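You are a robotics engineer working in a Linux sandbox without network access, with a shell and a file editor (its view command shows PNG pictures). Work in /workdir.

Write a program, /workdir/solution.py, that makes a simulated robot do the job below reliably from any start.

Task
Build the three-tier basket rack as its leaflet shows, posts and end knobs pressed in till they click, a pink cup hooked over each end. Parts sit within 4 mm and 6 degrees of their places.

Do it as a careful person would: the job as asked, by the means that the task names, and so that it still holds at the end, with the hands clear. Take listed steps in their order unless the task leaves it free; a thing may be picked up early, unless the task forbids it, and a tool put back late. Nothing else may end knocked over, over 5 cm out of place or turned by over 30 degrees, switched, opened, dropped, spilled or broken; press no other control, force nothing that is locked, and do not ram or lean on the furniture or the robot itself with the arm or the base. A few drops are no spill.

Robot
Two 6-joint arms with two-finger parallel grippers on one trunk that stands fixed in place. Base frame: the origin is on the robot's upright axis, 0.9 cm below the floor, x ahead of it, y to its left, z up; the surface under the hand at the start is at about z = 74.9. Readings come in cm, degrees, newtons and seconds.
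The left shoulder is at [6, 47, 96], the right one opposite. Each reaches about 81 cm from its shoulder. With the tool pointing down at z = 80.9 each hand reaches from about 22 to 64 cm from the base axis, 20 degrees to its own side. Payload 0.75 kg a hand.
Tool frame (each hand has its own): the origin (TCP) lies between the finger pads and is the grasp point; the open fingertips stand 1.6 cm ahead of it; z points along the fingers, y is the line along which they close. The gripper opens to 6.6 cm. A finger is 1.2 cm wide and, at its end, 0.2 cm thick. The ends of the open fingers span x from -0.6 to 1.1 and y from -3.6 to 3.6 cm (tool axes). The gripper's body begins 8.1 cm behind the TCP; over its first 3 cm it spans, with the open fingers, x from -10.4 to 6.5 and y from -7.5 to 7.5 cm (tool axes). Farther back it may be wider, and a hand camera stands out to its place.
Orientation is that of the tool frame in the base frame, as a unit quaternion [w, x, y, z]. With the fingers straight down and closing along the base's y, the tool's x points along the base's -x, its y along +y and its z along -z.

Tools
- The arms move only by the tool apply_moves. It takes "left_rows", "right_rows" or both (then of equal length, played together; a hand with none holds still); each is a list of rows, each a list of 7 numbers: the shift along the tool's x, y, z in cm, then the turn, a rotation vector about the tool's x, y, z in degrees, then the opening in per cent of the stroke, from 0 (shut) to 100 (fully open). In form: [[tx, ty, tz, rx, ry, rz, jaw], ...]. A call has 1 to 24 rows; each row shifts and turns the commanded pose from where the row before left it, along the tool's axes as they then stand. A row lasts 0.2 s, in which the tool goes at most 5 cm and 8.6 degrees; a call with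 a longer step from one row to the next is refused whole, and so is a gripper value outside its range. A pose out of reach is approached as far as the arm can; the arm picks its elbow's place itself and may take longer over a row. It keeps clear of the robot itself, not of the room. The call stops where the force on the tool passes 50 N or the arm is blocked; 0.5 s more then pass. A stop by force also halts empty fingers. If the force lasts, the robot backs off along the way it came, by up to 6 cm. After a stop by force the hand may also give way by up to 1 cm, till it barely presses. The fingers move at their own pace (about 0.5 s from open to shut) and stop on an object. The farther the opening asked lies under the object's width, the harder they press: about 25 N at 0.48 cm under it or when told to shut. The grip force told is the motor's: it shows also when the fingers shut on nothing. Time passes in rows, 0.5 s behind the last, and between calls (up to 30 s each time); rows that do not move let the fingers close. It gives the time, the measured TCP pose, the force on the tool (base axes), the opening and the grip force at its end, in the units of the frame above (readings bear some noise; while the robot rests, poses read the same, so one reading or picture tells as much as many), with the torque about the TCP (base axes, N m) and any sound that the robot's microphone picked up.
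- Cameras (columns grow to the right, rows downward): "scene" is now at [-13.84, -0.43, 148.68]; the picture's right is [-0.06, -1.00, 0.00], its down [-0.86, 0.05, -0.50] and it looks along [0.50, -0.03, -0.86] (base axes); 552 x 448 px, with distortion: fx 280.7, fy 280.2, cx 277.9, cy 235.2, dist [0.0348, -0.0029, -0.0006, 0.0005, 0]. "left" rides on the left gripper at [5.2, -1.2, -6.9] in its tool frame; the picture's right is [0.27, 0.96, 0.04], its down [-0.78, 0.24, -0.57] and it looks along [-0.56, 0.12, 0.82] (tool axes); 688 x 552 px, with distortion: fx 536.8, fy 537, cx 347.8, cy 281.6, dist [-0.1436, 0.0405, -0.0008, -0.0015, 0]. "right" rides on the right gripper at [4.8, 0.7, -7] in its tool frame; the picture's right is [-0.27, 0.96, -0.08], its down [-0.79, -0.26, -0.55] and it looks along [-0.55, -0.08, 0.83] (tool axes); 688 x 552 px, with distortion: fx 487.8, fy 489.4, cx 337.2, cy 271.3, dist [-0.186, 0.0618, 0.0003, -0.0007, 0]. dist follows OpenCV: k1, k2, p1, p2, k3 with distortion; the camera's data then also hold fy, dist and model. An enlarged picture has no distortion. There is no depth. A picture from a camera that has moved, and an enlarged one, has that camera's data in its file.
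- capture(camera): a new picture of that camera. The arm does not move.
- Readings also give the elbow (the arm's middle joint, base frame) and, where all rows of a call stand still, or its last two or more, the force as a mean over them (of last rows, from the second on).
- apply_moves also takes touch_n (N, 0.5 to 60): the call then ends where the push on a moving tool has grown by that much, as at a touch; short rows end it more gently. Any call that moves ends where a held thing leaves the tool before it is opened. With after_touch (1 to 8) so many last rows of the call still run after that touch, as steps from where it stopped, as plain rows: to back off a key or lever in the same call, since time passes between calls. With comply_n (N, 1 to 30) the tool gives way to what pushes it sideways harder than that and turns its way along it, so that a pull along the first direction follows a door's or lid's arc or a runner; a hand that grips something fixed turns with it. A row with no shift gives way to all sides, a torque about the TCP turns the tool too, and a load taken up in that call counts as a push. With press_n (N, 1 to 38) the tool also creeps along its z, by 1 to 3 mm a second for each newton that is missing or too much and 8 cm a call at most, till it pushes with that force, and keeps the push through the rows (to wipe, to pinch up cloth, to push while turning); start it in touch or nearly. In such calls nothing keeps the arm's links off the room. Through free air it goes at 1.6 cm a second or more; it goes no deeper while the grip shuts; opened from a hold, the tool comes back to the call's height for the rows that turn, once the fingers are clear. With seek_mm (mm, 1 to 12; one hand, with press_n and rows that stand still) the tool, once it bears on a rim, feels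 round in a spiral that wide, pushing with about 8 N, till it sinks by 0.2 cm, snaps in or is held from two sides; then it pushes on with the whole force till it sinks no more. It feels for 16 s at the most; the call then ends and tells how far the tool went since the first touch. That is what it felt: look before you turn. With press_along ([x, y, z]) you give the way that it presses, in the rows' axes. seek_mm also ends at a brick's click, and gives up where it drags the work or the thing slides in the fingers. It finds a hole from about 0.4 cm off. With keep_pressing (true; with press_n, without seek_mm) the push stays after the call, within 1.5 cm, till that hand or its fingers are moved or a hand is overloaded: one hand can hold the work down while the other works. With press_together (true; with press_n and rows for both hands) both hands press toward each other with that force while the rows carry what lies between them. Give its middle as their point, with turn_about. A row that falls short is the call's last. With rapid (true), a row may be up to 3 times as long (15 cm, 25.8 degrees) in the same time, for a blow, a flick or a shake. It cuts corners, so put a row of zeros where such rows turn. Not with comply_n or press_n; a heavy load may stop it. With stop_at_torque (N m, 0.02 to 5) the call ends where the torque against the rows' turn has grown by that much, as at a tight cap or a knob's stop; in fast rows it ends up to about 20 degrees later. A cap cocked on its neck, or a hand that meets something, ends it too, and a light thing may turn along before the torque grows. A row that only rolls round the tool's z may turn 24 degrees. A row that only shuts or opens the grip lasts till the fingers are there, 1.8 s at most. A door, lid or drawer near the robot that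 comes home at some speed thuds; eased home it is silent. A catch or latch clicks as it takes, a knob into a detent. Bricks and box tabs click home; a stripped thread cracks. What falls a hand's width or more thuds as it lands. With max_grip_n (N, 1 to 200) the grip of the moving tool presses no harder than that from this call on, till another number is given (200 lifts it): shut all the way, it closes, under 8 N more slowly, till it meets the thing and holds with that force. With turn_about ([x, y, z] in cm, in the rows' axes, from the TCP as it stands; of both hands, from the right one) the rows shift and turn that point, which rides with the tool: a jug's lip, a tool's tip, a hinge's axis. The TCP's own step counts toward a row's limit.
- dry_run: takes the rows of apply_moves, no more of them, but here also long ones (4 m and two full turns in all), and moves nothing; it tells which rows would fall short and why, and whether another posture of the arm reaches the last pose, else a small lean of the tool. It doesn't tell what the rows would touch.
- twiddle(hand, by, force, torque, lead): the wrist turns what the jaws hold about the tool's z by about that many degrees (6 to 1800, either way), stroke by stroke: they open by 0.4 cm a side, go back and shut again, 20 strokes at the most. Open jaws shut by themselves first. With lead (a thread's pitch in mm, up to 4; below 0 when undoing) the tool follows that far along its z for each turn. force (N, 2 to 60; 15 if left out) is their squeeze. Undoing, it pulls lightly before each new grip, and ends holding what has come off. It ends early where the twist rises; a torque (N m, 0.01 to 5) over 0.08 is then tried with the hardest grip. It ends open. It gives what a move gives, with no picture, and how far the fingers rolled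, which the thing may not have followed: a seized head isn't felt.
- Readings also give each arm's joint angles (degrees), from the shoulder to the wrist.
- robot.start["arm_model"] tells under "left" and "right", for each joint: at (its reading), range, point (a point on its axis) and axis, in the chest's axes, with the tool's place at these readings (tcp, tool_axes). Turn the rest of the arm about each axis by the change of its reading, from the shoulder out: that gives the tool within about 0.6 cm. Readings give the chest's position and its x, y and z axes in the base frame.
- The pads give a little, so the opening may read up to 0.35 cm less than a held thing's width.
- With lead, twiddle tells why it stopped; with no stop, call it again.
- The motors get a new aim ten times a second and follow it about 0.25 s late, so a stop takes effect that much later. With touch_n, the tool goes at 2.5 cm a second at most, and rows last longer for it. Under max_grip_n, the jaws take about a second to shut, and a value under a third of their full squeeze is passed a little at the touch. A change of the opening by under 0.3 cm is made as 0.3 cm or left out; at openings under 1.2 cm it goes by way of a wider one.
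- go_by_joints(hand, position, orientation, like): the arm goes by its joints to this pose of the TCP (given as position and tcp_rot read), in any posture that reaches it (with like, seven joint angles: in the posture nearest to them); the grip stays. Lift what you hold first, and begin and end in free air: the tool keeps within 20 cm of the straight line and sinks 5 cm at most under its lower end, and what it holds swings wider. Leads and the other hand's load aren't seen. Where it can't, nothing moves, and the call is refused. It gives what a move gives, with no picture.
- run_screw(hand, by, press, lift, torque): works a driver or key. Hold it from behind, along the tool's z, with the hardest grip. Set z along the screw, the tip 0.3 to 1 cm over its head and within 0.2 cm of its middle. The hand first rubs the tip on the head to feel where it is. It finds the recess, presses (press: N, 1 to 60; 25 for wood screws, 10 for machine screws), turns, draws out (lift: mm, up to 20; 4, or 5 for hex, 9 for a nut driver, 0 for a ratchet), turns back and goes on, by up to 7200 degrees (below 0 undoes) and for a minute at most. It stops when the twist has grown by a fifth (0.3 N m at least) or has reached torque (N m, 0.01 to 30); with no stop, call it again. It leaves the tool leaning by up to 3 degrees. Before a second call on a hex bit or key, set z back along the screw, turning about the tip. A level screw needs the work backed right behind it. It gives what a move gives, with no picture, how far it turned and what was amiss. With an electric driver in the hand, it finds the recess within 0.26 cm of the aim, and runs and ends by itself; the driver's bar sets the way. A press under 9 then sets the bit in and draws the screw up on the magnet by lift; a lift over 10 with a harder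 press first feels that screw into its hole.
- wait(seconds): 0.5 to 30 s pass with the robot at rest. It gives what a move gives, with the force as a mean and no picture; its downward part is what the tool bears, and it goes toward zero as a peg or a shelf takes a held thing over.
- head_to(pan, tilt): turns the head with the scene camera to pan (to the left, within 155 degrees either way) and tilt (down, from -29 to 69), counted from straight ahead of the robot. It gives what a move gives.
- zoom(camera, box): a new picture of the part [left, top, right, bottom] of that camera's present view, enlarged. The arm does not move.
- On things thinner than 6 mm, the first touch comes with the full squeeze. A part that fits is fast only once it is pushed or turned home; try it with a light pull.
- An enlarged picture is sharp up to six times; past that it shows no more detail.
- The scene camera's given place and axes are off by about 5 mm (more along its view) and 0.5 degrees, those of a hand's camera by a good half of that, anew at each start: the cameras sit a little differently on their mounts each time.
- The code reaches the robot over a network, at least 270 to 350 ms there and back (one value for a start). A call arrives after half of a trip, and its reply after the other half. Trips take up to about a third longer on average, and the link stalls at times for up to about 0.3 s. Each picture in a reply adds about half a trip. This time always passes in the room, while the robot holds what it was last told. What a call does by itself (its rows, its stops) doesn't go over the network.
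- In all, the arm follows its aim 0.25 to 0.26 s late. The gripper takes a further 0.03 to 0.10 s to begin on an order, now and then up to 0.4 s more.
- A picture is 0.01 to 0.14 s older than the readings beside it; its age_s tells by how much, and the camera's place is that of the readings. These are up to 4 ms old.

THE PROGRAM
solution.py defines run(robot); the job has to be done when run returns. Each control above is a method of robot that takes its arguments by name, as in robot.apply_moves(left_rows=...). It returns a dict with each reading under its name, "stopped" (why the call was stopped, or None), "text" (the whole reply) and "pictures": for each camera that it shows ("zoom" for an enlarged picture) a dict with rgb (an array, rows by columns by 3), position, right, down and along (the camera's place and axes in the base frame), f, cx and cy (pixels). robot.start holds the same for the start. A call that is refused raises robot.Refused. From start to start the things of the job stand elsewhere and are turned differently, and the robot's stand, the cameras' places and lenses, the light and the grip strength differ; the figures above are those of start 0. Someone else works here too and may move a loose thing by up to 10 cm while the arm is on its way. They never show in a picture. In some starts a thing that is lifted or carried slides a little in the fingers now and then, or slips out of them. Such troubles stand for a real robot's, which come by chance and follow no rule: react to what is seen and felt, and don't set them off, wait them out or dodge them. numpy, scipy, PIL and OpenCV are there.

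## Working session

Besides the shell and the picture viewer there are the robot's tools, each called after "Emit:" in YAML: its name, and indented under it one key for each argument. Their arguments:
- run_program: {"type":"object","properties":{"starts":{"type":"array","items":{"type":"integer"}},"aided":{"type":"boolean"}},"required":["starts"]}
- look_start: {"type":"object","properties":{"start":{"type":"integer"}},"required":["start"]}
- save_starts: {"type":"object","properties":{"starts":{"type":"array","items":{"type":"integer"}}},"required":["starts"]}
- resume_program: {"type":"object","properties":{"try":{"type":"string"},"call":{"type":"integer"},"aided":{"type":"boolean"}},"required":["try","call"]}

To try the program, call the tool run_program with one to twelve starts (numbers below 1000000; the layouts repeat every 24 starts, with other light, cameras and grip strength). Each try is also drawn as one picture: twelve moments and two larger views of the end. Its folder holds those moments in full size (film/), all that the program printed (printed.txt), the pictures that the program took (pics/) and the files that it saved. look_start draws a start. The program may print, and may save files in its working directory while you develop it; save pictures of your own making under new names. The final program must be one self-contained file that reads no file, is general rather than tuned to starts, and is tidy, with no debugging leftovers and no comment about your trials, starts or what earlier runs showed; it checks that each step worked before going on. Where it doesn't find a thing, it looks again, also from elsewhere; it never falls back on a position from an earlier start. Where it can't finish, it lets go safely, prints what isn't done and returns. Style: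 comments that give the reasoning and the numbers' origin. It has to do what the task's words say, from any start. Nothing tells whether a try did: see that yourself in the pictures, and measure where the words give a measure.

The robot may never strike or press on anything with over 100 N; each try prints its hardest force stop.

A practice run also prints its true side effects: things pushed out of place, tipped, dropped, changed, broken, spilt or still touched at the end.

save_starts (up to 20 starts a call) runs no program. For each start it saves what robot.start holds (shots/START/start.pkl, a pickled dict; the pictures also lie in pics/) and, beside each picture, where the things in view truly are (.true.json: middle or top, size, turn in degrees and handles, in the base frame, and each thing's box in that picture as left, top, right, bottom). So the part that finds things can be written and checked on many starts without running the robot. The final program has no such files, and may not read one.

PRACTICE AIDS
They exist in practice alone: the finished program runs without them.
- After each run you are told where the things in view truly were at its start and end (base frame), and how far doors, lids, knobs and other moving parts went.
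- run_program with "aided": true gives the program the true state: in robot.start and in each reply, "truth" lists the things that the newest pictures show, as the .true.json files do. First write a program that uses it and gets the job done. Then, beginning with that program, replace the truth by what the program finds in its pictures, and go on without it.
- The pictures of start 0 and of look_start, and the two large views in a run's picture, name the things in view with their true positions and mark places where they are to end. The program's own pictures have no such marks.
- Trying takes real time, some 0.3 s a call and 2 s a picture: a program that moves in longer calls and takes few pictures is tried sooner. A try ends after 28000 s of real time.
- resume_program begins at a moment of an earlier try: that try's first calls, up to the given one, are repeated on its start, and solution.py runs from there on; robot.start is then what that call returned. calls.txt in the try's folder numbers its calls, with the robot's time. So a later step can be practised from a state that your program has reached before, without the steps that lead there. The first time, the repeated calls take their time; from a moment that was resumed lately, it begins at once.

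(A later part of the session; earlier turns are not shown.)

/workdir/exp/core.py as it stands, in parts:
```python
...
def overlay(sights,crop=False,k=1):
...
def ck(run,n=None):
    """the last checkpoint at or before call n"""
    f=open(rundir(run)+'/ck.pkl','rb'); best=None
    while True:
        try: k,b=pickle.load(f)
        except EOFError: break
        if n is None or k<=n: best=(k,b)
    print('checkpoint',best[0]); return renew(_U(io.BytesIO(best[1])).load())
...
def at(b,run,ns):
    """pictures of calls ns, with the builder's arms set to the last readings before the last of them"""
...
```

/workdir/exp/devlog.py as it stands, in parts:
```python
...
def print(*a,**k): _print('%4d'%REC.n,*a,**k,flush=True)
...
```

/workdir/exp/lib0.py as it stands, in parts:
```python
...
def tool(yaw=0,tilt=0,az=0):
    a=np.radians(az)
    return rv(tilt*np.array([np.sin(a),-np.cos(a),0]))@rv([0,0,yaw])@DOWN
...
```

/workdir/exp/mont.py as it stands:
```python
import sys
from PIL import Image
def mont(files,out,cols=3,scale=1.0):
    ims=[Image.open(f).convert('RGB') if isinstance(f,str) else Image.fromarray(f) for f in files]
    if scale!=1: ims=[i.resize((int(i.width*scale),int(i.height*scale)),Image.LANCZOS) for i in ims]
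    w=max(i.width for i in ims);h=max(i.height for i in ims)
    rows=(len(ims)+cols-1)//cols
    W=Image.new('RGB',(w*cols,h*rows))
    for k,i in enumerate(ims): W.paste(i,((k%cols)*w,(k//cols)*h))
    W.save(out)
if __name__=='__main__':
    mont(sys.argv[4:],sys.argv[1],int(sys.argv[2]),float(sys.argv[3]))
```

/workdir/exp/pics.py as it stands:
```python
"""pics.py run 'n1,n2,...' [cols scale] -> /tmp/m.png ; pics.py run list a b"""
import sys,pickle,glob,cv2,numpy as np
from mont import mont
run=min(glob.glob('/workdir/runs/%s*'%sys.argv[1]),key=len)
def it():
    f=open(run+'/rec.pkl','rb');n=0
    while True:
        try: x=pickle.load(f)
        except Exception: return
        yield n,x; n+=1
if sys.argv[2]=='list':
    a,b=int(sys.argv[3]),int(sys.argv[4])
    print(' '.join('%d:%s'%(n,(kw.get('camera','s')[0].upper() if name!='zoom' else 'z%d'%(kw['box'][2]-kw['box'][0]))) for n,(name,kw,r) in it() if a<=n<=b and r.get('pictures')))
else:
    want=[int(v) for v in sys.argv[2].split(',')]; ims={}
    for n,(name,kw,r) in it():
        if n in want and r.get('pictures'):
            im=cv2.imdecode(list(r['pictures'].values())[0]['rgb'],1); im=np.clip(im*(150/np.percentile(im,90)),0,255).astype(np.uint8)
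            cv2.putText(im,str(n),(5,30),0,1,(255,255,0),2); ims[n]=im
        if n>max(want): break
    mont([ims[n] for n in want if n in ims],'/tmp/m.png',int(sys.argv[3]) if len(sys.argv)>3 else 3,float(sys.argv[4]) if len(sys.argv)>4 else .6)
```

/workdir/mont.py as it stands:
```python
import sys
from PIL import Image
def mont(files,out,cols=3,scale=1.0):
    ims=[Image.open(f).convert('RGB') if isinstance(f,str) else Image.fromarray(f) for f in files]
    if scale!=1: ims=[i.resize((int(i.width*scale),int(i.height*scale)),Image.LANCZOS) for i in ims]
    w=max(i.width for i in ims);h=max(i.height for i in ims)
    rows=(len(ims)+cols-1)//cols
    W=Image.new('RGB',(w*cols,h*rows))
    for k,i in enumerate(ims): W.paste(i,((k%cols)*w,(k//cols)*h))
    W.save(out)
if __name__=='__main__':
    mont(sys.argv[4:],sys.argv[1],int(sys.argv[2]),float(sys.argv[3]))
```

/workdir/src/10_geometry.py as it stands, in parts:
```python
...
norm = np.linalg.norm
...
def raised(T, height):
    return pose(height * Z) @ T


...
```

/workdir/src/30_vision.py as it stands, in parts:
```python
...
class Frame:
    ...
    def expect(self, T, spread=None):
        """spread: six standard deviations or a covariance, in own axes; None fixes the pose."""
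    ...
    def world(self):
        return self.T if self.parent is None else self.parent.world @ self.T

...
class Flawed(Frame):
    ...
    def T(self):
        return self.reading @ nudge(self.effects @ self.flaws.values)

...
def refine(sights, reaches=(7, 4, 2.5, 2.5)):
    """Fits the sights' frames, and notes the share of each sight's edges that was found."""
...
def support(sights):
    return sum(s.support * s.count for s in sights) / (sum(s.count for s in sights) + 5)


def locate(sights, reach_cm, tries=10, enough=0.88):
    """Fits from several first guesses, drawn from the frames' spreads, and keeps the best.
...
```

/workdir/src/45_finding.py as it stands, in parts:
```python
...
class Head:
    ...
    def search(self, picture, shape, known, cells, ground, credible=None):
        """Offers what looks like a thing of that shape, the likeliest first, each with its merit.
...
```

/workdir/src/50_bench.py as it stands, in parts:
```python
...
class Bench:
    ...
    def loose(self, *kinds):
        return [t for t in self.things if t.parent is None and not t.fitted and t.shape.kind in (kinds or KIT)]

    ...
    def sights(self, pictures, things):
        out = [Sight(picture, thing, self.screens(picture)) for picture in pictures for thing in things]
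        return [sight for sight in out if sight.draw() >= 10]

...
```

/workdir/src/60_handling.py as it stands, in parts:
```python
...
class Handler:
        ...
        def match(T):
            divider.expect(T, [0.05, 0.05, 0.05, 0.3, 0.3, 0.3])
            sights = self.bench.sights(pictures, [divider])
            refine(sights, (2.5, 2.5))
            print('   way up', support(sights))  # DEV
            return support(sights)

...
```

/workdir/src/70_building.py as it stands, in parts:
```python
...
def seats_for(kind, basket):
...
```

```bash
cd /workdir && cat src/20_shapes.py
```

```text
# ----------------------------------------------------------------------------
# Shapes. The measures are those of the kit at its nominal size, taken from
# close-up pictures; the kit at hand is a few per cent larger or smaller.
# ----------------------------------------------------------------------------


def tint_of(colour):
    """Weights of red, green and blue that rise with a colour's strength and, less, with its light."""
    return (unit(np.array(colour, float) - np.mean(colour)) + 0.1).astype(np.float32)


def strokes(path, spacing):
    """Evenly spaced points along a polyline, with its direction there."""
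    path = np.asarray(path, float)
    legs = np.diff(path, axis=0)
    ends = np.r_[0, np.cumsum(norm(legs, axis=1))]
    count = max(1, int(round(ends[-1] / spacing)))
    at = (np.arange(count) + 0.5) * ends[-1] / count
    leg = np.searchsorted(ends, at) - 1
    along = unit(legs[leg])
    return path[leg] + along * (at - ends[leg])[:, None], along


class Shape:
    """Convex pieces, and the edges that a camera sees of them.

    Edges are the outlines of the pieces in self.outlined and the borders of
    the faces that look up, which the room's light makes the brightest.
    """

    tint = None
    spacing = 0.2
    turns = (0, 180)  # the turns about its z that leave it as it is

    def __init__(self, kind, scale, pieces, outlined):
        self.kind, self.scale = kind, scale
        self.pieces = tuple(Convex(np.asarray(points) * scale) for points in pieces)
        self.outlined = [Convex(np.asarray(points) * scale) for points in outlined]
        self.borders = []
        self.points = np.vstack([piece.points for piece in self.pieces])
        self.middle = (self.points.max(0) + self.points.min(0)) / 2
        self.radius = norm(self.points - self.middle, axis=1).max()

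    def cloud(self):
        return np.vstack([skin(piece.points, max(0.5, self.radius / 12)) for piece in self.pieces])

    def columns(self):
        """The pieces with all the space below them."""
        return tuple(Convex(np.vstack([piece.points, piece.points - 25 * Z])) for piece in self.pieces)

    def border(self, path, spacing, closed=False, blunt=False):
        """Adds the border of a face that looks up; the face lies to the path's left.

        A blunt border shows only where the camera looks over it and cannot see the wall below it.
        """
        path = np.asarray(path, float) * self.scale
        points, along = strokes(np.vstack([path, path[:1]]) if closed else path, spacing)
        self.borders.append((points, along, np.cross(along, Z), blunt))

    def edges(self, eye):
        out = []
        for points, along, outward, blunt in self.borders:
            keep = ((eye - points)[:, 2] > 0.5) & ~(blunt & (((eye - points) * outward).sum(1) > 0))
            out.append((points[keep], along[keep], outward[keep]))
        for piece in self.outlined:
            local = (piece.points - eye) @ swing(Z, unit(piece.centre - eye) + [1e-6, 0, 0])
            flat = (1000 * local[:, :2] / np.maximum(local[:, 2:], 0.2)).astype(np.float32)
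            order = cv2.convexHull(flat, returnPoints=False).ravel()
            points, along = strokes(piece.points[np.r_[order, order[0]]], self.spacing)
            outward = unit(np.cross(along, points - eye))
            outward[((points - piece.centre) * outward).sum(1) < 0] *= -1
            # Where pieces overlap in the picture there is little contrast.
            others = [other for other in self.outlined if other is not piece]
            keep = ~hidden(others, eye, eye + 3 * (points - eye), 0.02)
            out.append((points[keep], along[keep], outward[keep]))
        return tuple(np.vstack(column) for column in zip(*out))


def pinch(point, across, tilt, ahead=0.0):
    """The tool's pose that closes along across on a point that lies so far ahead of the TCP.

    Untilted, it points down. The middle of the pads lies 3 mm to the TCP's +x.
    """
    R = turn(across * tilt) @ np.c_[np.cross(across, -Z), across, -Z]
    return pose(np.asarray(point) - R @ [0.3, 0, ahead], R)


def wall_grips(spots, scale, depth):
    """Grips, each with a cost, on a thin wall at spots (cost, point on its top edge, its normal)."""
    return [(cost + (tilt / 60) ** 2, pinch(np.multiply(point, scale) - depth * Z, side * normal, tilt, 0.5))
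            for cost, point, normal in spots for side in (1, -1) for tilt in range(-48, 49, 8)]


def lathe(profile):
    return np.vstack([ring(radius, z) for radius, z in profile])


class Basket(Shape):
    """Origin in the middle of the top, x along the long walls."""

    COLOURS = {"purple": (110, 105, 180), "green": (60, 140, 105), "blue": (65, 125, 175)}
    SOCKETS = [(10, 7), (-10, 7), (-10, -7), (10, -7)]
    SLOTS = (-3.33, 3.33)
    DEPTH = 3.65

    def __init__(self, kind, scale):
        height = 4.8 if kind == "purple" else 4.0
        pieces = [corners((-10, 10), (-7, 7), (-4.0, -3.75))]
        pieces += [corners((-9, 9), (y - 0.15, y + 0.15), (-4, 0)) for y in (-7, 7)]
        pieces += [corners((x - 0.15, x + 0.15), (-6, 6), (-4, 0)) for x in (-10, 10)]
        pieces += [np.vstack([ring(1.25, z, 12, at) for z in (0, -height)]) for at in self.SOCKETS]
        pieces += [corners((x - 0.5, x + 0.5), (6.2 * side, 6.9 * side), (-4, -0.1))
                   for x in self.SLOTS for side in (-1, 1)]
        super().__init__(kind, scale, pieces, [])
        self.tint = tint_of(self.COLOURS[kind])
        self.height, self.girth = height * scale, 0.3 * scale
        self.sockets = np.c_[self.SOCKETS, np.zeros(4)] * scale
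        for at in self.SOCKETS:
            self.border(ring(1.25, 0, 48, at), 0.25, closed=True)
            self.border(ring(0.75, -0.05, 48, at)[::-1], 0.3, closed=True)
        for side in (-1, 1):
            for face in (-1, 1):
                ends = side * face * np.array([1, -1])
                self.border([(8.6 * e, side * (7 + 0.15 * face), 0) for e in ends], 0.45)
                self.border([(side * (10 + 0.15 * face), -5.6 * e, 0) for e in ends], 0.45)

    def grips(self):
        """The nearer to the middle the less it droops; the ribs on the long walls are left free."""
        return wall_grips([((x / 8) ** 2, (x, 7, 0), Y) for x in (-6, 0, 6)]
                          + [(0.2 + (y / 8) ** 2, (10, y, 0), X) for y in (-4, -2, 0, 2, 4)], self.scale, 1.4)


class Divider(Shape):
    """Origin in the middle, x along its length, z up. Its two lower corners are cut off."""

    tint = tint_of((165, 150, 45))
    spacing = 0.25

    def __init__(self, scale):
        plate = np.vstack([corners((-x, x), (-0.15, 0.15), (z, 1.9)) for x, z in ((6.8, -1.6), (6.5, -1.9))])
        super().__init__("divider", scale, [plate], [plate])
        self.girth = 0.3 * scale

    def edges(self, eye):
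        """Before another divider only its brighter top face stands out, so that face's near border counts too."""
        side = np.sign(eye[1])
        self.borders = []
        if abs(eye[1]) > self.girth:
            self.border([(6.8 * side, 0.15 * side, 1.9), (-6.8 * side, 0.15 * side, 1.9)], 0.4)
        return super().edges(eye)

    def grips(self):
        return wall_grips([((x / 6) ** 2, (x, 0, 1.9), Y) for x in (0, 2, 4)], self.scale, 0.55)

    def buried(self, points):
        return (points[:, 2] < -0.7) & (abs(points[:, 0]) < 4.5)


class FlatDivider(Divider):
    """A divider that has fallen over, so that only its long edges can be gripped."""

    spacing = 0.1

    def __init__(self, scale):
        super().__init__(scale)
        self.girth = 3.8 * scale
        self.faces = [Convex(self.points * [1, 0.05, 1] + 0.15 * side * scale * Y) for side in (-1, 1)]

    def edges(self, eye):
        """Its narrow sides lie in the shade, so only the face toward the camera shows."""
        self.outlined, self.borders = [self.faces[int(eye[1] > 0)]], []
        return Shape.edges(self, eye)

    def grips(self):
        """Near an end, which leaves the middle to the other hand, and with the fingertips just above it."""
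        return [(abs(tilt) / 20, pose(R=turn(90 * X)) @ pinch([x * self.scale, 0, 0.5], side * Y, tilt, 1.6))
                for x in (-4.5, 4.5) for side in (1, -1) for tilt in (0, -8, 8, -16, 16)]


class Pegged(Shape):
    """A post or a knob. Origin where it bears on the socket, the peg below it."""

    PEG = [(0.55, -1.4), (0.7, -1.2), (0.7, 0.1)]
    LENGTHS = {"long post": 7.0, "short post": 4.8}
    turns = range(0, 360, 15)

    def __init__(self, kind, scale):
        if kind == "knob":
            length = 2.0
            profiles = [[(1.25, 0), (1.25, 1.05), (1.16, 1.5), (0.8, 1.83), (0.1, 2.0)]]
        else:
            length = self.LENGTHS[kind]
            profiles = [[(1.2, 0), (1.2, 0.3), (1.0, 0.5)], [(1.01, 0.1), (1.01, length)],
                        [(0.7, length - 0.1), (0.7, length + 1.0), (0.43, length + 1.4)]]
        pieces = [lathe(profile) for profile in [self.PEG] + profiles]
        super().__init__(kind, scale, pieces, pieces)
        self.spacing = 0.12 if kind == "knob" else 0.18
        self.length = length * scale
        self.girth = (2.5 if kind == "knob" else 2.0) * scale

    def buried(self, points):
        return points[:, 2] < -0.01

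    def grips(self):
        """From above on a standing one; one that lies leaves room only for the fingers' very ends."""
        if self.kind == "knob":
            spots = [(0.0, 0.95, 0.9), (0.1, 0.85, 1.15), (0.15, 1.15, 1.05)]
        else:
            spots = [(0.0, self.length - 1.4, 0.5), (0.2, self.length - 1.6, 1.1), (0.3, self.length - 2.8, 1.1)]
        return [(cost + min((tilt / 70) ** 2, abs(tilt) / 100), pinch([0, 0, z], Y, tilt, ahead))
                for cost, z, ahead in spots for tilt in range(-128, 129, 8)]


def rounded(a, b, radius, z):
    """A rectangle with round corners, from its +x side round against the clock."""
    return np.array([np.array([sx * (a - radius), sy * (b - radius), z]) + radius * toward(90 * k + step)
                     for k, (sx, sy) in enumerate([(1, 1), (-1, 1), (-1, -1), (1, -1)])
                     for step in (0, 30, 60, 90)])


class Cup(Shape):
    """Origin in the middle of the rim, the hook toward +x."""

    tint = tint_of((165, 90, 120))
    spacing = 0.3
    turns = (0,)

    def __init__(self, scale):
        pieces = [corners((x - 0.1, x + 0.1), (-4.0, 4.0), (-5.1, 0)) for x in (-2.3, 2.3)]
        pieces += [corners((-2.2, 2.2), (y - 0.1, y + 0.1), (-5.1, 0)) for y in (-4.1, 4.1)]
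        pieces += [corners((-2.1, 2.1), (-3.9, 3.9), (-5.2, -5.0)), corners((2.2, 3.2), (-2.5, 2.5), (0.07, 0.27)),
                   corners((3.0, 3.2), (-2.5, 2.5), (-1.25, 0.27))]
        body = np.vstack([rounded(2.4, 4.2, 0.58, z) for z in (0, -4.9)] + [rounded(2.15, 3.95, 0.4, -5.2)])
        super().__init__("cup", scale, pieces, [body, np.vstack(pieces[-2:])])
        self.girth = 0.19 * scale
        for inset, way in ((0.0, 1), (0.19, -1)):
            a = 2.4 - inset
            rim = np.vstack([(a, 2.5, 0), rounded(a, 4.2 - inset, 0.58 - inset, 0), (a, -2.5, 0)])
            self.border(rim[::way], 0.25, blunt=True)
        self.border([(3.18, -2.5, 0.27), (3.18, 2.5, 0.27), (2.2, 2.5, 0.27), (2.2, -2.5, 0.27)], 0.2, closed=True)

    def grips(self):
        return wall_grips([(0.0, (-2.3, 0, 0), X)] + [(0.1, (-2.3, y, 0), X) for y in (-2, 2)]
                          + [(0.15, (x, y, 0), Y) for x in (-0.6, 0) for y in (-4.1, 4.1)], self.scale, 1.0)


class Fingers(Shape):
    """The two black fingers at an opening, in the tool's axes."""

    tint = np.float32([-0.45, -0.45, -0.45])
    spacing = 0.14

    def __init__(self, width):
        blade = np.vstack([corners((0.02, 1.0), (-0.09, 0.07), [1.6]), corners((-2.09, 2.21), (0.49, 2.67), [-4.4])])
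        root = np.vstack([corners((-1.8, 2.0), (0.4, 2.3), [-3.4]), corners((-2.6, 3.1), (0.5, 3.0), (-4.9, -6.2)),
                          corners((-2.0, 2.0), (0.5, 2.7), [-8.1])])
        pieces = [(points + Y * width / 2) * [1, side, 1] for points in (blade, root) for side in (-1, 1)]
        super().__init__("fingers", 1.0, pieces, pieces[:2])

    def edges(self, eye):
        edges = super().edges(eye)
        return tuple(column[edges[0][:, 2] > -2.8] for column in edges)


class Verge(Shape):
    """A straight edge along y, where the bright table (on its -x side) ends."""

    tint = np.float32([0.45, 0.45, 0.45])

    def __init__(self, length):
        super().__init__("verge", 1.0, [corners((-1, 1), (-length / 2, length / 2), (-0.1, 0))], [])
        self.border([(0, -length / 2, 0), (0, length / 2, 0)], length / 150)
```

```bash
cd /workdir && cat > /tmp/a.py <<'E'
import sys; sys.path[:0]=['/workdir','/workdir/exp']
from core import *
import re
rows=[]
for d in sorted(glob.glob('/workdir/runs/02[01]_*')):
    kind=None
    for l in open(d+'/log.txt'):
        m=re.search(r'TAKE (\w+( post)?)',l)
        if m: kind=m.group(1)
        m=re.match(r'\s*(\d+)\s+rack \[(.*?)\] (\[.*\])',l)
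        if m:
            s=eval(m.group(3)); n=sum(c for _,c in s); sup=sum(a*c for a,c in s)/(n+5)
            rows.append((sup,n,d[-11:],m.group(1),kind,m.group(2)))
rows.sort()
print(len(rows))
for r in rows[:40]: print(round(r[0],2),r[1:])
E
python3 /tmp/a.py; head -c 600 runs/021_start25/log.txt
```

```text
1511
0.36 (136, '021_start45', '656', 'blue', '-0.02 -0.01  0.1 ')
0.41 (57, '021_start45', '791', 'knob', '0.03 0.02 0.01')
0.43 (139, '021_start45', '669', 'blue', ' 0.08 -0.05  0.11')
0.45 (57, '021_start45', '782', 'knob', ' 0.01 -0.    0.01')
0.45 (58, '021_start17', '872', 'knob', '-0.04 -0.02 -0.08')
0.46 (128, '021_start14', '782', 'blue', '0.04 0.02 0.07')
0.46 (145, '020_start44', '713', 'blue', ' 0.07 -0.01  0.14')
0.46 (142, '021_start14', '775', 'blue', ' 0.05 -0.   -0.04')
0.47 (157, '021_start14', '791', 'blue', '0.08 0.03 0.15')
0.47 (153, '020_start16', '893', 'blue', '0.05 0.01 0.1 ')
0.48 (150, '021_start38', '723', 'blue', '0.01 0.03 0.08')
0.48 (153, '021_start38', '731', 'blue', '0.05 0.04 0.08')
0.48 (152, '021_start38', '716', 'blue', '0.04 0.07 0.22')
0.48 (141, '021_start45', '649', 'blue', '-0.    0.    0.02')
0.49 (158, '021_start38', '713', 'blue', '0.02 0.03 0.06')
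0.49 (161, '020_start17', '685', 'long post', '-0.01 -0.02  0.07')
0.5 (162, '020_start17', '468', 'long post', '-0.01 -0.02  0.08')
0.5 (163, '020_start17', '598', 'long post', '-0.   -0.02  0.07')
0.5 (166, '020_start17', '513', 'long post', '-0.   -0.02  0.07')
0.5 (167, '020_start17', '424', 'long post', ' 0.   -0.02  0.12')
0.51 (117, '021_start25', '899', 'blue', ' 0.   -0.01 -0.06')
0.51 (149, '020_start16', '879', 'blue', '-0.   -0.02 -0.02')
0.51 (102, '021_start27', '781', 'blue', ' 0.   -0.02  0.06')
0.51 (170, '020_start17', '381', 'long post', '-0.01 -0.01  0.07')
0.52 (115, '021_start25', '960', 'blue', '-0.01 -0.01 -0.02')
0.52 (151, '021_start14', '765', 'blue', ' 0.02  0.01 -0.05')
0.52 (54, '021_start17', '863', 'knob', '-0.08 -0.01 -0.2 ')
0.52 (157, '021_start45', '646', 'blue', ' 0.02 -0.01  0.14')
0.53 (120, '021_start25', '780', 'blue', '-0.01 -0.01 -0.07')
0.53 (124, '021_start25', '739', 'blue', '-0.01 -0.01 -0.05')
0.53 (150, '021_start14', '772', 'blue', ' 0.02  0.   -0.04')
0.53 (160, '021_start38', '706', 'blue', '-0.01  0.04 -0.1 ')
0.53 (164, '021_start45', '639', 'blue', '-0.04 -0.03 -0.21')
0.54 (163, '020_start26', '658', 'blue', ' 0.55  0.02 -0.13')
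0.54 (135, '021_start31', '711', 'blue', '0.07 0.03 0.22')
0.55 (121, '021_start25', '840', 'blue', '-0.01 -0.01 -0.04')
0.55 (178, '020_start17', '374', 'long post', '-0.13  0.21 -0.39')
0.55 (184, '020_start17', '638', 'long post', '-0.   -0.01  0.03')
0.56 (189, '020_start17', '426', 'long post', ' 0.01  0.01 -0.01')
0.56 (56, '021_start17', '860', 'knob', '-0.03 -0.01 -0.04')
  19    ? purple 0.86 [57.99  1.26 76.98] 0
  20 purple [57.61  1.17 79.66] 0.94 0.9925991170199516
  20    ? green 0.88 [61.39 26.79 77.01] 0
  21 green [61.31 26.71 78.96] 0.95 0.9925991170199516
  21    ? blue 0.72 [ 75.9  -28.17  77.09] 0
  22 blue [ 76.03 -28.33  78.89] 0.95 0.9925991170199516
  24 left cal [ 0.37  0.18 -0.01 -0.27  0.57  1.13] [0.98, 0.31] 0.9928
  27 left cal [-0.11 -0.8   0.65  1.88 -1.73  1.08] [0.98, 0.87] 0.9876
  30 left cal [-0.1   0.02  0.09 -0.13 -0.05  0.  ] [0.95, 0.77, 0.85] 0.9847
  33 left cal [-0.03  0.    0.02  0.08 -0.01  0.  ] [0.95, 0.86] 0.9851
  36 l
```

```bash
cd /workdir && cat > /tmp/a.py <<'E'
import sys; sys.path[:0]=['/workdir','/workdir/exp']
from core import *
ims=[]
for run,n,kind in (('021_start25',739,'green'),('021_start45',656,'green'),('021_start14',782,'green'),('021_start45',791,'blue')):
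    b=ck(run,n); B=b.bench
    pics=at(b,run,[n-1,n])
    top=b.baskets[kind]
    if kind=='green':
        # put blue roughly over its seat so that it screens
        blue=B.loose('blue')[0]; arm=[a for a in B.arms if norm(a.tool.T[:2,3]-top.world[:2,3])<16][0]
        best=None
        for h in (3,5,7,9):
            blue.expect(raised(seats_for('blue',top)[0].world,h),[1,1,1,2,2,2]); s=B.sights(pics[1:],[blue]); locate(s,3)
            if best is None or support(s)>best[0]: best=(support(s),blue.T)
        blue.expect(best[1]); print(best[0])
    parts=[t for t in B.things if t.fitted]
    s=B.sights(pics[1:],parts); refine(s,(2.5,))
    print([(x.thing.shape.kind,round(x.support,2),x.count) for x in s])
    ims.append(overlay(s,crop=640))
cv2.imwrite('/tmp/m.png',np.vstack([np.hstack(ims[:2]),np.hstack(ims[2:])])[...,::-1])
E
python3 /tmp/a.py
```

```text
checkpoint 722
0.9115256643546917
[('purple', 0.95, 40), ('green', 0.58, 124), ('divider', 0.49, 57), ('divider', 1.0, 58), ('divider', 1.0, 33), ('divider', 1.0, 34), ('long post', 1.0, 61), ('long post', 1.0, 38), ('short post', 0.9, 86), ('short post', 0.63, 76)]
checkpoint 622
0.898570363338177
[('green', 0.46, 106), ('divider', 0.63, 30), ('divider', 0.82, 28), ('divider', 0.9, 29), ('long post', 0.97, 36), ('long post', 1.0, 49), ('short post', 0.74, 57), ('short post', 0.71, 63), ('divider', 1.0, 32)]
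checkpoint 750
0.9170932536149144
[('purple', 0.81, 52), ('green', 0.43, 117), ('divider', 0.99, 32), ('divider', 1.0, 30), ('divider', 0.74, 27), ('long post', 0.91, 66), ('long post', 0.98, 41), ('short post', 0.9, 64), ('short post', 0.98, 55), ('divider', 0.68, 35)]
checkpoint 752
[('green', 0.25, 53), ('blue', 0.09, 35), ('short post', 0.64, 44), ('short post', 0.79, 39), ('knob', 0.02, 45)]
```

View /tmp/m.png

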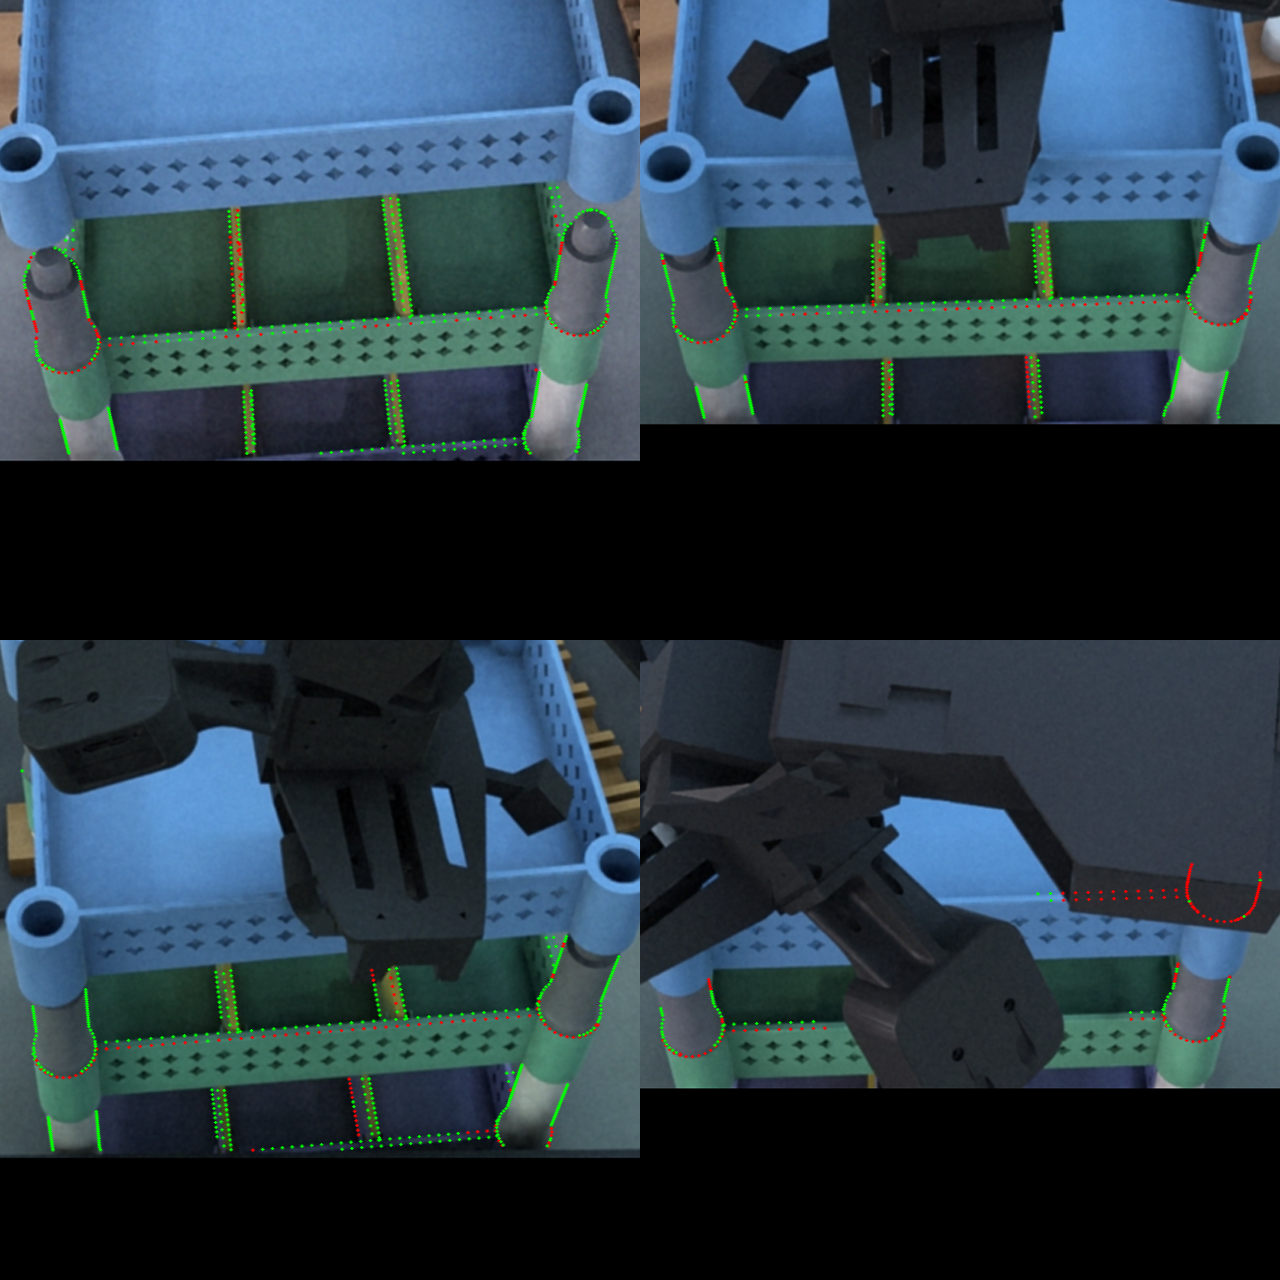

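```bash
cd /workdir && exp/lg 021_start33 325 470 | cut -c1-150 | head -130
```

```text
 327 TAKE long post t=860.6 left cost 0.03 open 4.1 tilt 0 [44.24 32.36 79.78] -> [20.2 12.55 78.44] [-21. 24. 104. -0. 52. -6.]
 331 seen [-0.08 -0.04 0.08] [-0.07 0.4 2.48] [(0.63, 105), (0.64, 122)]
 336 at pick [0.05 0.07 -0.] [0.07 0. 0.34] [2.9 -0.1 5.1]
 337 shut 2.02 2.11
 338 lifted [-0.14 0.01 1.78] [0.11 0.55 -0.09] [-0.7 0.4 -8.5]
 342 held [0.09 0.1 -0.14 1.05 1.08 -0.03] [(0.67, 96), (0.63, 54)]
 342 held [0.07 0.11 -0.07 -0.31 -1.95 -4.64] [(0.75, 98), (0.6, 52)]
 342 held [0.2 0.08 1.06 -0.9 -4.39 -1.02] [(0.68, 97), (0.67, 50)]
 342 rack [0.01 0. 0.01] [(0.97, 95), (1.0, 308)]
 345 held [-0.04 0.04 -0. -0.94 -1.89 0.03] [(0.58, 95), (0.76, 43)]
 345 held [0.01 0.04 -0.21 0.48 2.18 -0.12] [(0.51, 96), (0.62, 47)]
 345 held [-0.07 0.02 0.21 -1.29 -0.79 -0.77] [(0.64, 92), (0.5, 53)]
 345 rack [-0. -0.02 -0.14] [(0.6, 81), (0.97, 275)]
 347 aligned 2 [0.08 1.89] 0.41 [-5.2 9.8 1.2]
 348 down [0.22 1.51] -0.12 0.2 1
 349 down [0.16 1.35] -0.58 7.5 1
 353 held [-0.03 -0.01 0.12 -0.13 0.3 0.17] [(0.73, 95), (0.77, 49)]
 353 held [-0.02 -0.01 0.11 -0.1 -0.24 2.99] [(0.7, 98), (0.76, 49)]
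 353 held [0.16 -0.05 -0.47 -0.75 -1.7 0.18] [(0.71, 94), (0.65, 61)]
 353 rack [-0.02 -0.02 0.01] [(0.67, 82), (0.99, 276)]
 357 aligned 4 [0.08 1.57] 0.44 [-4.7 9.5 0.3]
 358 down [0.27 1.26] -0.23 0.7 1
 359 down [0.11 0.84] -0.46 1.7 1
 360 down [0.07 0.12] -0.43 3.4 1
 365 rack [-0.02 0.01 -0.02] [(0.75, 130), (0.97, 284)]
 365 seated True [-0.01 0.05 0.03 0.06 -0. 0.] [(0.61, 103), (0.62, 97)]
 365 seated False [-0.58 -0.03 -1.63 -0.42 2.18 0.] [(0.73, 97), (0.85, 80)]
 371 studied [20.22 12.65 79.89] 1 135 0.67 3.6 3
 375 PRESS left [-68. 11. 109. 0. 60. 7.] [-0.02 0. 0.46]
 377 press [0.1 0.15 -0.68] -0.03 [-0.1 -1.5 3.4] 1
 378 press [-0.02 0.42 -1.04] -0.01 [0.7 -2.7 5.6] 1
 382 rack [0.02 0.01 0.02] [(0.95, 339)]
 382 Setback: the long post did not click
 392 PRESS left [-67. 11. 109. 0. 60. -22.] [-0.06 -0.02 0.33]
 394 press [0.02 0.3 -0.65] 0.02 [1.9 -2.7 6.1] 1
 395 press [-0.12 0.37 -1.04] -0.0 [1.8 -2. 5.3] 1
 399 rack [0. 0. -0.] [(0.95, 338)]
 399 Setback: the long post did not click
 408 PRESS left [-68. 11. 109. 0. 60. 37.] [-0.05 -0.01 0.5]
 410 press [-0.04 0.18 -0.71] -0.01 [0.3 -1.8 4.4] 1
 411 press [-0.13 0.4 -1.23] 0.1 [-1.1 1.8 2.6] 1
 415 rack [-0. 0. -0.] [(0.95, 338)]
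 415 Setback: the long post did not click
 424 PRESS left [-67. 11. 109. 0. 60. -52.] [-0.04 -0.03 0.58]
 426 press [0.03 0.11 -0.72] 0.0 [0.5 0.2 3.1] 1
 427 press [-0.05 0.33 -1.17] 0.04 [2. -2.9 5.2] 1
 431 rack [0. 0. -0.] [(0.95, 338)]
 431 Setback: the long post did not click
 440 PRESS left [-68. 11. 109. 0. 60. 67.] [-0.01 0. 0.47]
 442 press [-0.09 0.18 -0.68] 0.02 [1.1 0.9 3.4] 1
 443 press [-0.1 0.26 -1.14] 0.07 [-1.2 0.1 3.4] 1
 447 rack [-0. 0. 0.] [(0.95, 338)]
 447 Setback: the long post did not click
 456 PRESS left [-67. 11. 110. 0. 60. -82.] [-0.05 -0.03 0.49]
 458 press [-0.01 0.18 -0.77] -0.0 [0. 2.3 2.2] 1
 459 press [-0.04 0.3 -1.1] -0.06 [1.7 -2.7 6.4] 1
 463 rack [0. 0. -0.] [(0.95, 338)]
 463 Setback: the long post did not click
```

```bash
cd /workdir && cat src/40_arm.py
```

```text
# ----------------------------------------------------------------------------
# The robot: its link and its arms.
# ----------------------------------------------------------------------------

STROKE = 6.6
# Lengths and limits (less a margin) of the arm that robot.start["arm_model"] describes.
# Its upper arm is cranked, so the elbow is straight at a reading of CRANK.
UPPER_ARM, FOREARM, HAND, CRANK = 30.59, 30.0, 20.0, 11.31
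JOINT_LOW = np.array([-120, -70, 0, -100, 14, -168])
JOINT_HIGH = np.array([120, 66, 160, 100, 120, 168])
# Farther from the shoulder the wrist has so little lever on the elbow that the
# elbow's friction alone reads as a force near the robot's stop at 50 N.
WRIST_REACH = 58.3
DOWN = np.diag([-1.0, 1.0, -1.0])
# What may be off in an arm, and by how much (degrees or cm): each joint's zero, the
# shoulder's place, the two long links, the lean of the base, and the tool's own pose.
FLAW_SPREAD = np.array([1, 0.6, 0.6, 2.5, 1.5, 2] + [0.4] * 3 + [0.1] * 2 + [0.3] * 2 + [0.2] * 3 + [0.5] * 3)
# What those flaws leave unexplained of the tool's pose.
PLAY = np.array([0.04, 0.04, 0.04, 0.12, 0.12, 0.12])
# How far each joint trails its aim by friction (degrees, at 50 cm of reach) and how stiff
# it is (N m per radian), as its readings show when it goes to and fro and when it presses.
FRICTION = np.array([0.12, 1.05, 0.4, 0.15, 0.2, 0.2])
STIFFNESS = np.array([43, 230, 200, 12, 32, 12])


class Setback(Exception):
    """A step did not work; it may when it is begun anew."""


class Link:
    """The robot, with its latest readings and, by ear, the number of push fits that are home."""

    def __init__(self, robot):
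        self.robot, self.state = robot, robot.start
        self.clicks = 0

    def call(self, name, **arguments):
        try:
            reply = getattr(self.robot, name)(**arguments)
        except self.robot.Refused as refusal:
            raise Setback(f"{name} was refused: {refusal}") from None
        if "left_position" in reply:
            self.state = reply
        heard = str(reply.get("heard"))
        self.clicks += heard.count("snap") + heard.count("click") - heard.count("pop")
        return reply


class Arm:
    """One arm. Poses are true ones in the world unless they are called readings or aims."""

    def __init__(self, link, side):
        self.link, self.side = link, side
        start = link.robot.start
        self.sign = 1 if side == "left" else -1
        self.shoulder = np.array(start["arm_model"][side]["point"][1]) + start["chest position"]
        self.aim, self.opening = self.reading(), STROKE
        self.slack, self.astray = np.zeros(6), True
        self.grey = None
        self.flaws = Flaws(FLAW_SPREAD)
        self.tool = Thing(Fingers(self.width), self.aim)
        self.camera = Picture(start["pictures"][side])
        self.camera.parent = self.tool
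        # The task gives the hand cameras' error as some 3 mm and 0.3 degrees.
        self.camera.expect(inv(self.aim) @ self.camera.T, [0.2, 0.2, 0.3, 0.25, 0.25, 0.3])
        lens = put(self.camera.T, -1.2 * Z)
        self.body = Thing(Shape("hand", 1.0, [
            corners((-3.4, 3.4), (-7.5, 7.5), (-11.1, -8.1)), corners((-11.2, -3), (-2.4, 2.4), (-14.5, -9.5)),
            corners((-3.3, 3.3), (-3.3, 3.3), (-23, -11)), put(self.camera.T, corners((-1, 1), (-1, 1), (-2.2, -0.2)))
        ], []), pose(), parent=self.tool)
        self.body_balls = np.array([[x, y, -9.6, 1.8] for x in (-1.7, 1.7) for y in (-6, -3, 0, 3, 6)]
                                   + [[0, 0, z, 3.4] for z in (-13.5, -17, -20)]
                                   + [[-8.4, 0, -11.9, 3.3], [*lens, 1.7]])
        self.forearm = Shape("forearm", 1.0, [lathe([(3.5, 0), (3.5, FOREARM)])], [])
        self.finger_cloud = Fingers(1.0).cloud
        self.home = pose([28, 44 * self.sign, 113], DOWN)
        self.held = None
        self.refresh()

    # --- readings

    def reading(self):
        w, x, y, z = self.link.state[self.side + "_tcp_rot"]
        return pose(self.link.state[self.side + "_position"], Rotation.from_quat([x, y, z, w]).as_matrix())

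    @property
    def width(self):
        return self.link.state[self.side + "_width"]

    @property
    def force(self):
        return np.array(self.link.state[self.side + "_wrist_force"])

    @property
    def lead(self):
        """How far the aim lies above the tool; it shrinks when the tool meets something below."""
        return self.aim[2, 3] - self.reading()[2, 3]

    @property
    def at_home(self):
        return norm((self.aim - self.home)[:3, 3]) < 3

    def refresh(self):
        self.tool.shape = Fingers(self.width)
        self.tool.expect(self.corrected(self.reading()))

    # --- kinematics: waist, shoulder, elbow, forearm roll, wrist pitch, wrist roll

    def stretch(self, T):
        return norm(T[:3, 3] - HAND * T[:3, 2] - self.shoulder)

    def joints(self, T):
        wrist = T[:3, 3] - HAND * T[:3, 2] - self.shoulder
        bend = np.arccos(np.clip((wrist @ wrist - UPPER_ARM ** 2 - FOREARM ** 2) / (2 * UPPER_ARM * FOREARM), -1, 1))
        lean = (np.arctan2(norm(wrist[:2]), wrist[2])
                - np.arctan2(FOREARM * np.sin(bend), UPPER_ARM + FOREARM * np.cos(bend)))
        M = (turn(Z * heading(wrist)) @ turn(Y * np.degrees(lean + bend))).T @ T[:3, :3]
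        hand = np.degrees([np.arctan2(M[1, 2], M[0, 2]), np.arccos(np.clip(M[2, 2], -1, 1)),
                           np.arctan2(M[2, 1], -M[2, 0])])
        return np.r_[heading(wrist), np.degrees(lean) - CRANK, np.degrees(bend) + CRANK, hand]

    def links(self, q):
        """The tool's pose at joint angles q, and a point and the axis of each joint."""
        waist = turn(Z * q[0])
        forearm = waist @ turn(Y * (q[1] + q[2]))
        rolled = forearm @ turn(Z * q[3])
        R = rolled @ turn(Y * q[4]) @ turn(Z * q[5])
        elbow = self.shoulder + UPPER_ARM * (waist @ turn(Y * (q[1] + CRANK)))[:, 2]
        wrist = elbow + FOREARM * forearm[:, 2]
        points = np.array([self.shoulder, self.shoulder, elbow, wrist, wrist, wrist])
        axes = np.array([Z, waist[:, 1], waist[:, 1], forearm[:, 2], rolled[:, 1], R[:, 2]])
        return pose(wrist + HAND * R[:, 2], R), points, axes

    def flaw_effects(self, reading):
        """How each flaw of the arm (see FLAW_SPREAD) moves the tool off its reading, in the tool's axes."""
        q = self.joints(reading)
        T, points, axes = self.links(q)
        p, R = T[:3, 3], T[:3, :3]
        joint = np.c_[np.radians(np.cross(axes, p - points)), axes]
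        shifts = np.vstack([np.eye(3), unit(np.diff(points[1:4], axis=0))])
        world = np.vstack([joint, np.c_[shifts, np.zeros((5, 3))],
                           np.c_[np.radians(np.cross([X, Y], p - self.shoulder)), [X, Y]]])
        return np.c_[np.c_[world[:, :3] @ R, world[:, 3:] @ R].T, np.eye(6)]

    def corrected(self, reading):
        return reading @ nudge(self.flaw_effects(reading) @ self.flaws.values)

    def reading_for(self, T):
        reading = T
        for _ in range(3):
            reading = T @ inv(nudge(self.flaw_effects(reading) @ self.flaws.values))
        return reading

    def strain(self, T):
        """0 for a pose that the arm takes with ease, up to about 1 at its limits, infinite beyond."""
        if self.stretch(T) > WRIST_REACH + 2 or T[2, 2] > 0.2:
            return np.inf
        reading = T @ inv(nudge(self.flaw_effects(T) @ self.flaws.values))
        q = self.joints(reading)
        room = min((q - JOINT_LOW).min() / 15, (JOINT_HIGH - q).min() / 15, (WRIST_REACH - self.stretch(reading)) / 4)
        return np.inf if room < 0 else max(0.0, 1 - room) ** 2

    def balls(self, T, width):
        """Balls (x, y, z, radius) that cover the fingers, the hand and the forearm at tool pose T."""
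        fingers = self.finger_cloud + np.sign(self.finger_cloud[:, 1:2]) * Y * (width - 1.0) / 2
        elbow, wrist = self.links(self.joints(T))[1][2:4]
        return np.vstack([np.c_[put(T, fingers), np.zeros(len(fingers))],
                          np.c_[put(T, self.body_balls[:, :3]), self.body_balls[:, 3]],
                          np.c_[np.linspace(elbow, wrist, 7), np.full(7, 4.5)]])

    def limbs(self):
        """The fingers, the hand and the forearm, where they are now."""
        elbow, wrist = self.links(self.joints(self.tool.T))[1][2:4]
        return [self.tool, self.body, Thing(self.forearm, pose(elbow, swing(Z, wrist - elbow)))]

    # --- motion

    def friction(self):
        """The shoulder's friction grows with the lever of the arm's weight."""
        return FRICTION * [1, norm((self.aim[:3, 3] - self.shoulder)[:2]) / 50, 1, 1, 1, 1]

    def trail(self, aims):
        """The poses that the tool takes on its way through the aims, rather too low than too high.

        Joints that lift the arm trail by their friction and sag by as much again.
        """
        q = self.joints(self.reading())
        for aim in aims:
            wanted, reach = self.joints(aim), norm((aim[:3, 3] - self.shoulder)[:2])
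            q = np.clip(q, wanted, wanted + [0, 0.5 + reach / 20, 1.2, 0, 0.8, 0])
            yield self.corrected(self.links(q)[0])

    def play(self, aims, opening=None, rest=1):
        """Sends the arm through a list of aims, one row each; rest rows stand still at the end."""
        if opening is not None:
            self.opening = float(np.clip(opening, 0, STROKE))
        aims = list(aims)
        aims += [aims[-1] if aims else self.aim] * rest
        for first in range(0, len(aims), 24):
            part = [self.aim] + aims[first:first + 24]
            rows = [[float(v) for v in gap(a, b)] + [100 * self.opening / STROKE] for a, b in zip(part, part[1:])]
            reply = self.link.call("apply_moves", **{self.side + "_rows": rows})
            for change in np.diff([self.joints(aim) for aim in part], axis=0):
                self.slack = np.clip(self.slack + change, -self.friction(), self.friction())
            self.aim = self.reading() if reply["stopped"] else part[-1]
            self.astray |= bool(reply["stopped"]) or "out of reach" in reply["text"]
            if "out of reach" in reply["text"]: print('   SHORT', reply["text"].split("arm can:")[1][:130])  # DEV
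            self.refresh()
            if reply["stopped"]:
                raise Setback(f"the {self.side} arm was stopped: {reply['stopped']}")

    def resync(self):
        """Makes the robot's commanded pose, which no reading tells, the pose that is read."""
        if self.astray:
            reading = self.reading()
            x, y, z, w = Rotation.from_matrix(reading[:3, :3]).as_quat().tolist()
            with contextlib.suppress(Setback):
                self.link.call("go_by_joints", hand=self.side, position=reading[:3, 3].tolist(),
                               orientation=[w, x, y, z])
                self.aim, self.slack, self.astray = reading, np.zeros(6), False
                self.refresh()

    def steer(self, goal, pace=1.0, push=0.0):
        """Goes straight to the goal, and adds push newtons to its downward push there.

        The aims keep their present lead over the readings. A joint that has to
        turn the other way first gets its aim across its band of friction, or it
        would start late and the tool would swerve.
        """
        now, wanted = self.reading(), self.reading_for(goal)
        q = self.joints(now)
        change = self.joints(wanted) - q
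        lead = self.joints(self.aim) - q
        lead += (self.friction() * np.sign(change) - self.slack) * np.minimum(abs(change) / 0.8, 1)
        _, points, axes = self.links(q)
        lead += np.degrees(np.cross(axes, (now[:3, 3] - points) / 100) @ (-push * Z) / STIFFNESS)
        aims = [self.links(self.joints(T) + lead)[0] for T in between(now, wanted, pace)]
        self.play(between(self.aim, aims[0], 4.0) + aims[1:])

    def sweep(self, readings, pace=4.0):
        """Aims through the readings, straight in the joints."""
        aims = []
        for a, b in zip(readings, readings[1:]):
            qa, qb = self.joints(a), self.joints(b)
            count = 1
            while True:
                leg = [self.links(qa + (qb - qa) * t)[0] for t in np.linspace(0, 1, count + 1)]
                steps = np.array([gap(c, d) for c, d in zip(leg, leg[1:])])
                excess = max(norm(steps[:, :3], axis=1).max() / pace, norm(steps[:, 3:], axis=1).max() / 8)
                if excess <= 1:
                    break
                count = int(count * excess) + 1
            aims += leg[1:]
        return aims

    def picture(self):
        """A picture from the hand's camera, which hangs on the tool's frame as it is now."""
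        return Picture(self.link.call("capture", camera=self.side)["pictures"][self.side], self.camera, self.grey)
```

```bash
cd /workdir && python3 exp/pics.py 021_start33 list 325 383; python3 exp/pics.py 021_start33 330,331,341,365,382,368 3 0.7; grep -n "post" runs/021_start33/log.txt | head -40 | cut -c1-140
```

```text
330:L 331:z92 341:L 342:z92 344:L 345:z92 352:L 353:z92 364:L 365:z92 369:R 371:R 382:z92 383:z138
32:  67    ? long post 0.99 [41.74 21.65 79.8 ] 0
33:  67    ? long post 0.98 [49.7  31.09 79.79] 0
34:  67    ? long post 0.98 [40.46 16.31 79.79] 0
35:  67    ? long post 0.72 [44.24 32.34 79.78] 0
36:  67    ? short post 1.0 [45.8  14.99 78.62] 0
37:  67    ? short post 1.0 [42.99 26.99 78.62] 0
38:  67    ? short post 1.0 [47.04 20.34 78.63] 0
39:  67    ? short post 0.8 [65.07 35.25 75.45] 101
45:  73    ? short post 0.79 [37.12 25.46 77.08] 36
47:  80    ? short post 0.79 [50.43 42.83 77.38] 26
49:  85    ? short post 0.68 [48.35 25.7  78.63] 0
51:  89    ? short post 0.66 [47.49 34.62 78.29] 33
53:  96    ? short post 0.83 [48.25 25.74 78.68] 0
140: 292 TAKE long post t=796.7 left cost 0.00 open 4.1 tilt 0 [41.7  21.65 79.82] -> [34.91 12.18 78.42] [-35.  28.  97.   0.  55.  -8.]
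156: 327 TAKE long post t=860.6 left cost 0.03 open 4.1 tilt 0 [44.24 32.36 79.78] -> [20.2  12.55 78.44] [-21.  24. 104.  -0.  52.  -6.]
188: 382 Setback: the long post did not click
193: 399 Setback: the long post did not click
198: 415 Setback: the long post did not click
203: 431 Setback: the long post did not click
208: 447 Setback: the long post did not click
213: 463 Setback: the long post did not click
218: 479 Setback: the long post did not click
223: 495 Setback: the long post did not click
224: 495 Given up, since the long post did not click. Not fitted: green (1), blue (1), cup (2), divider (2), long post (3), short post (4), 
```

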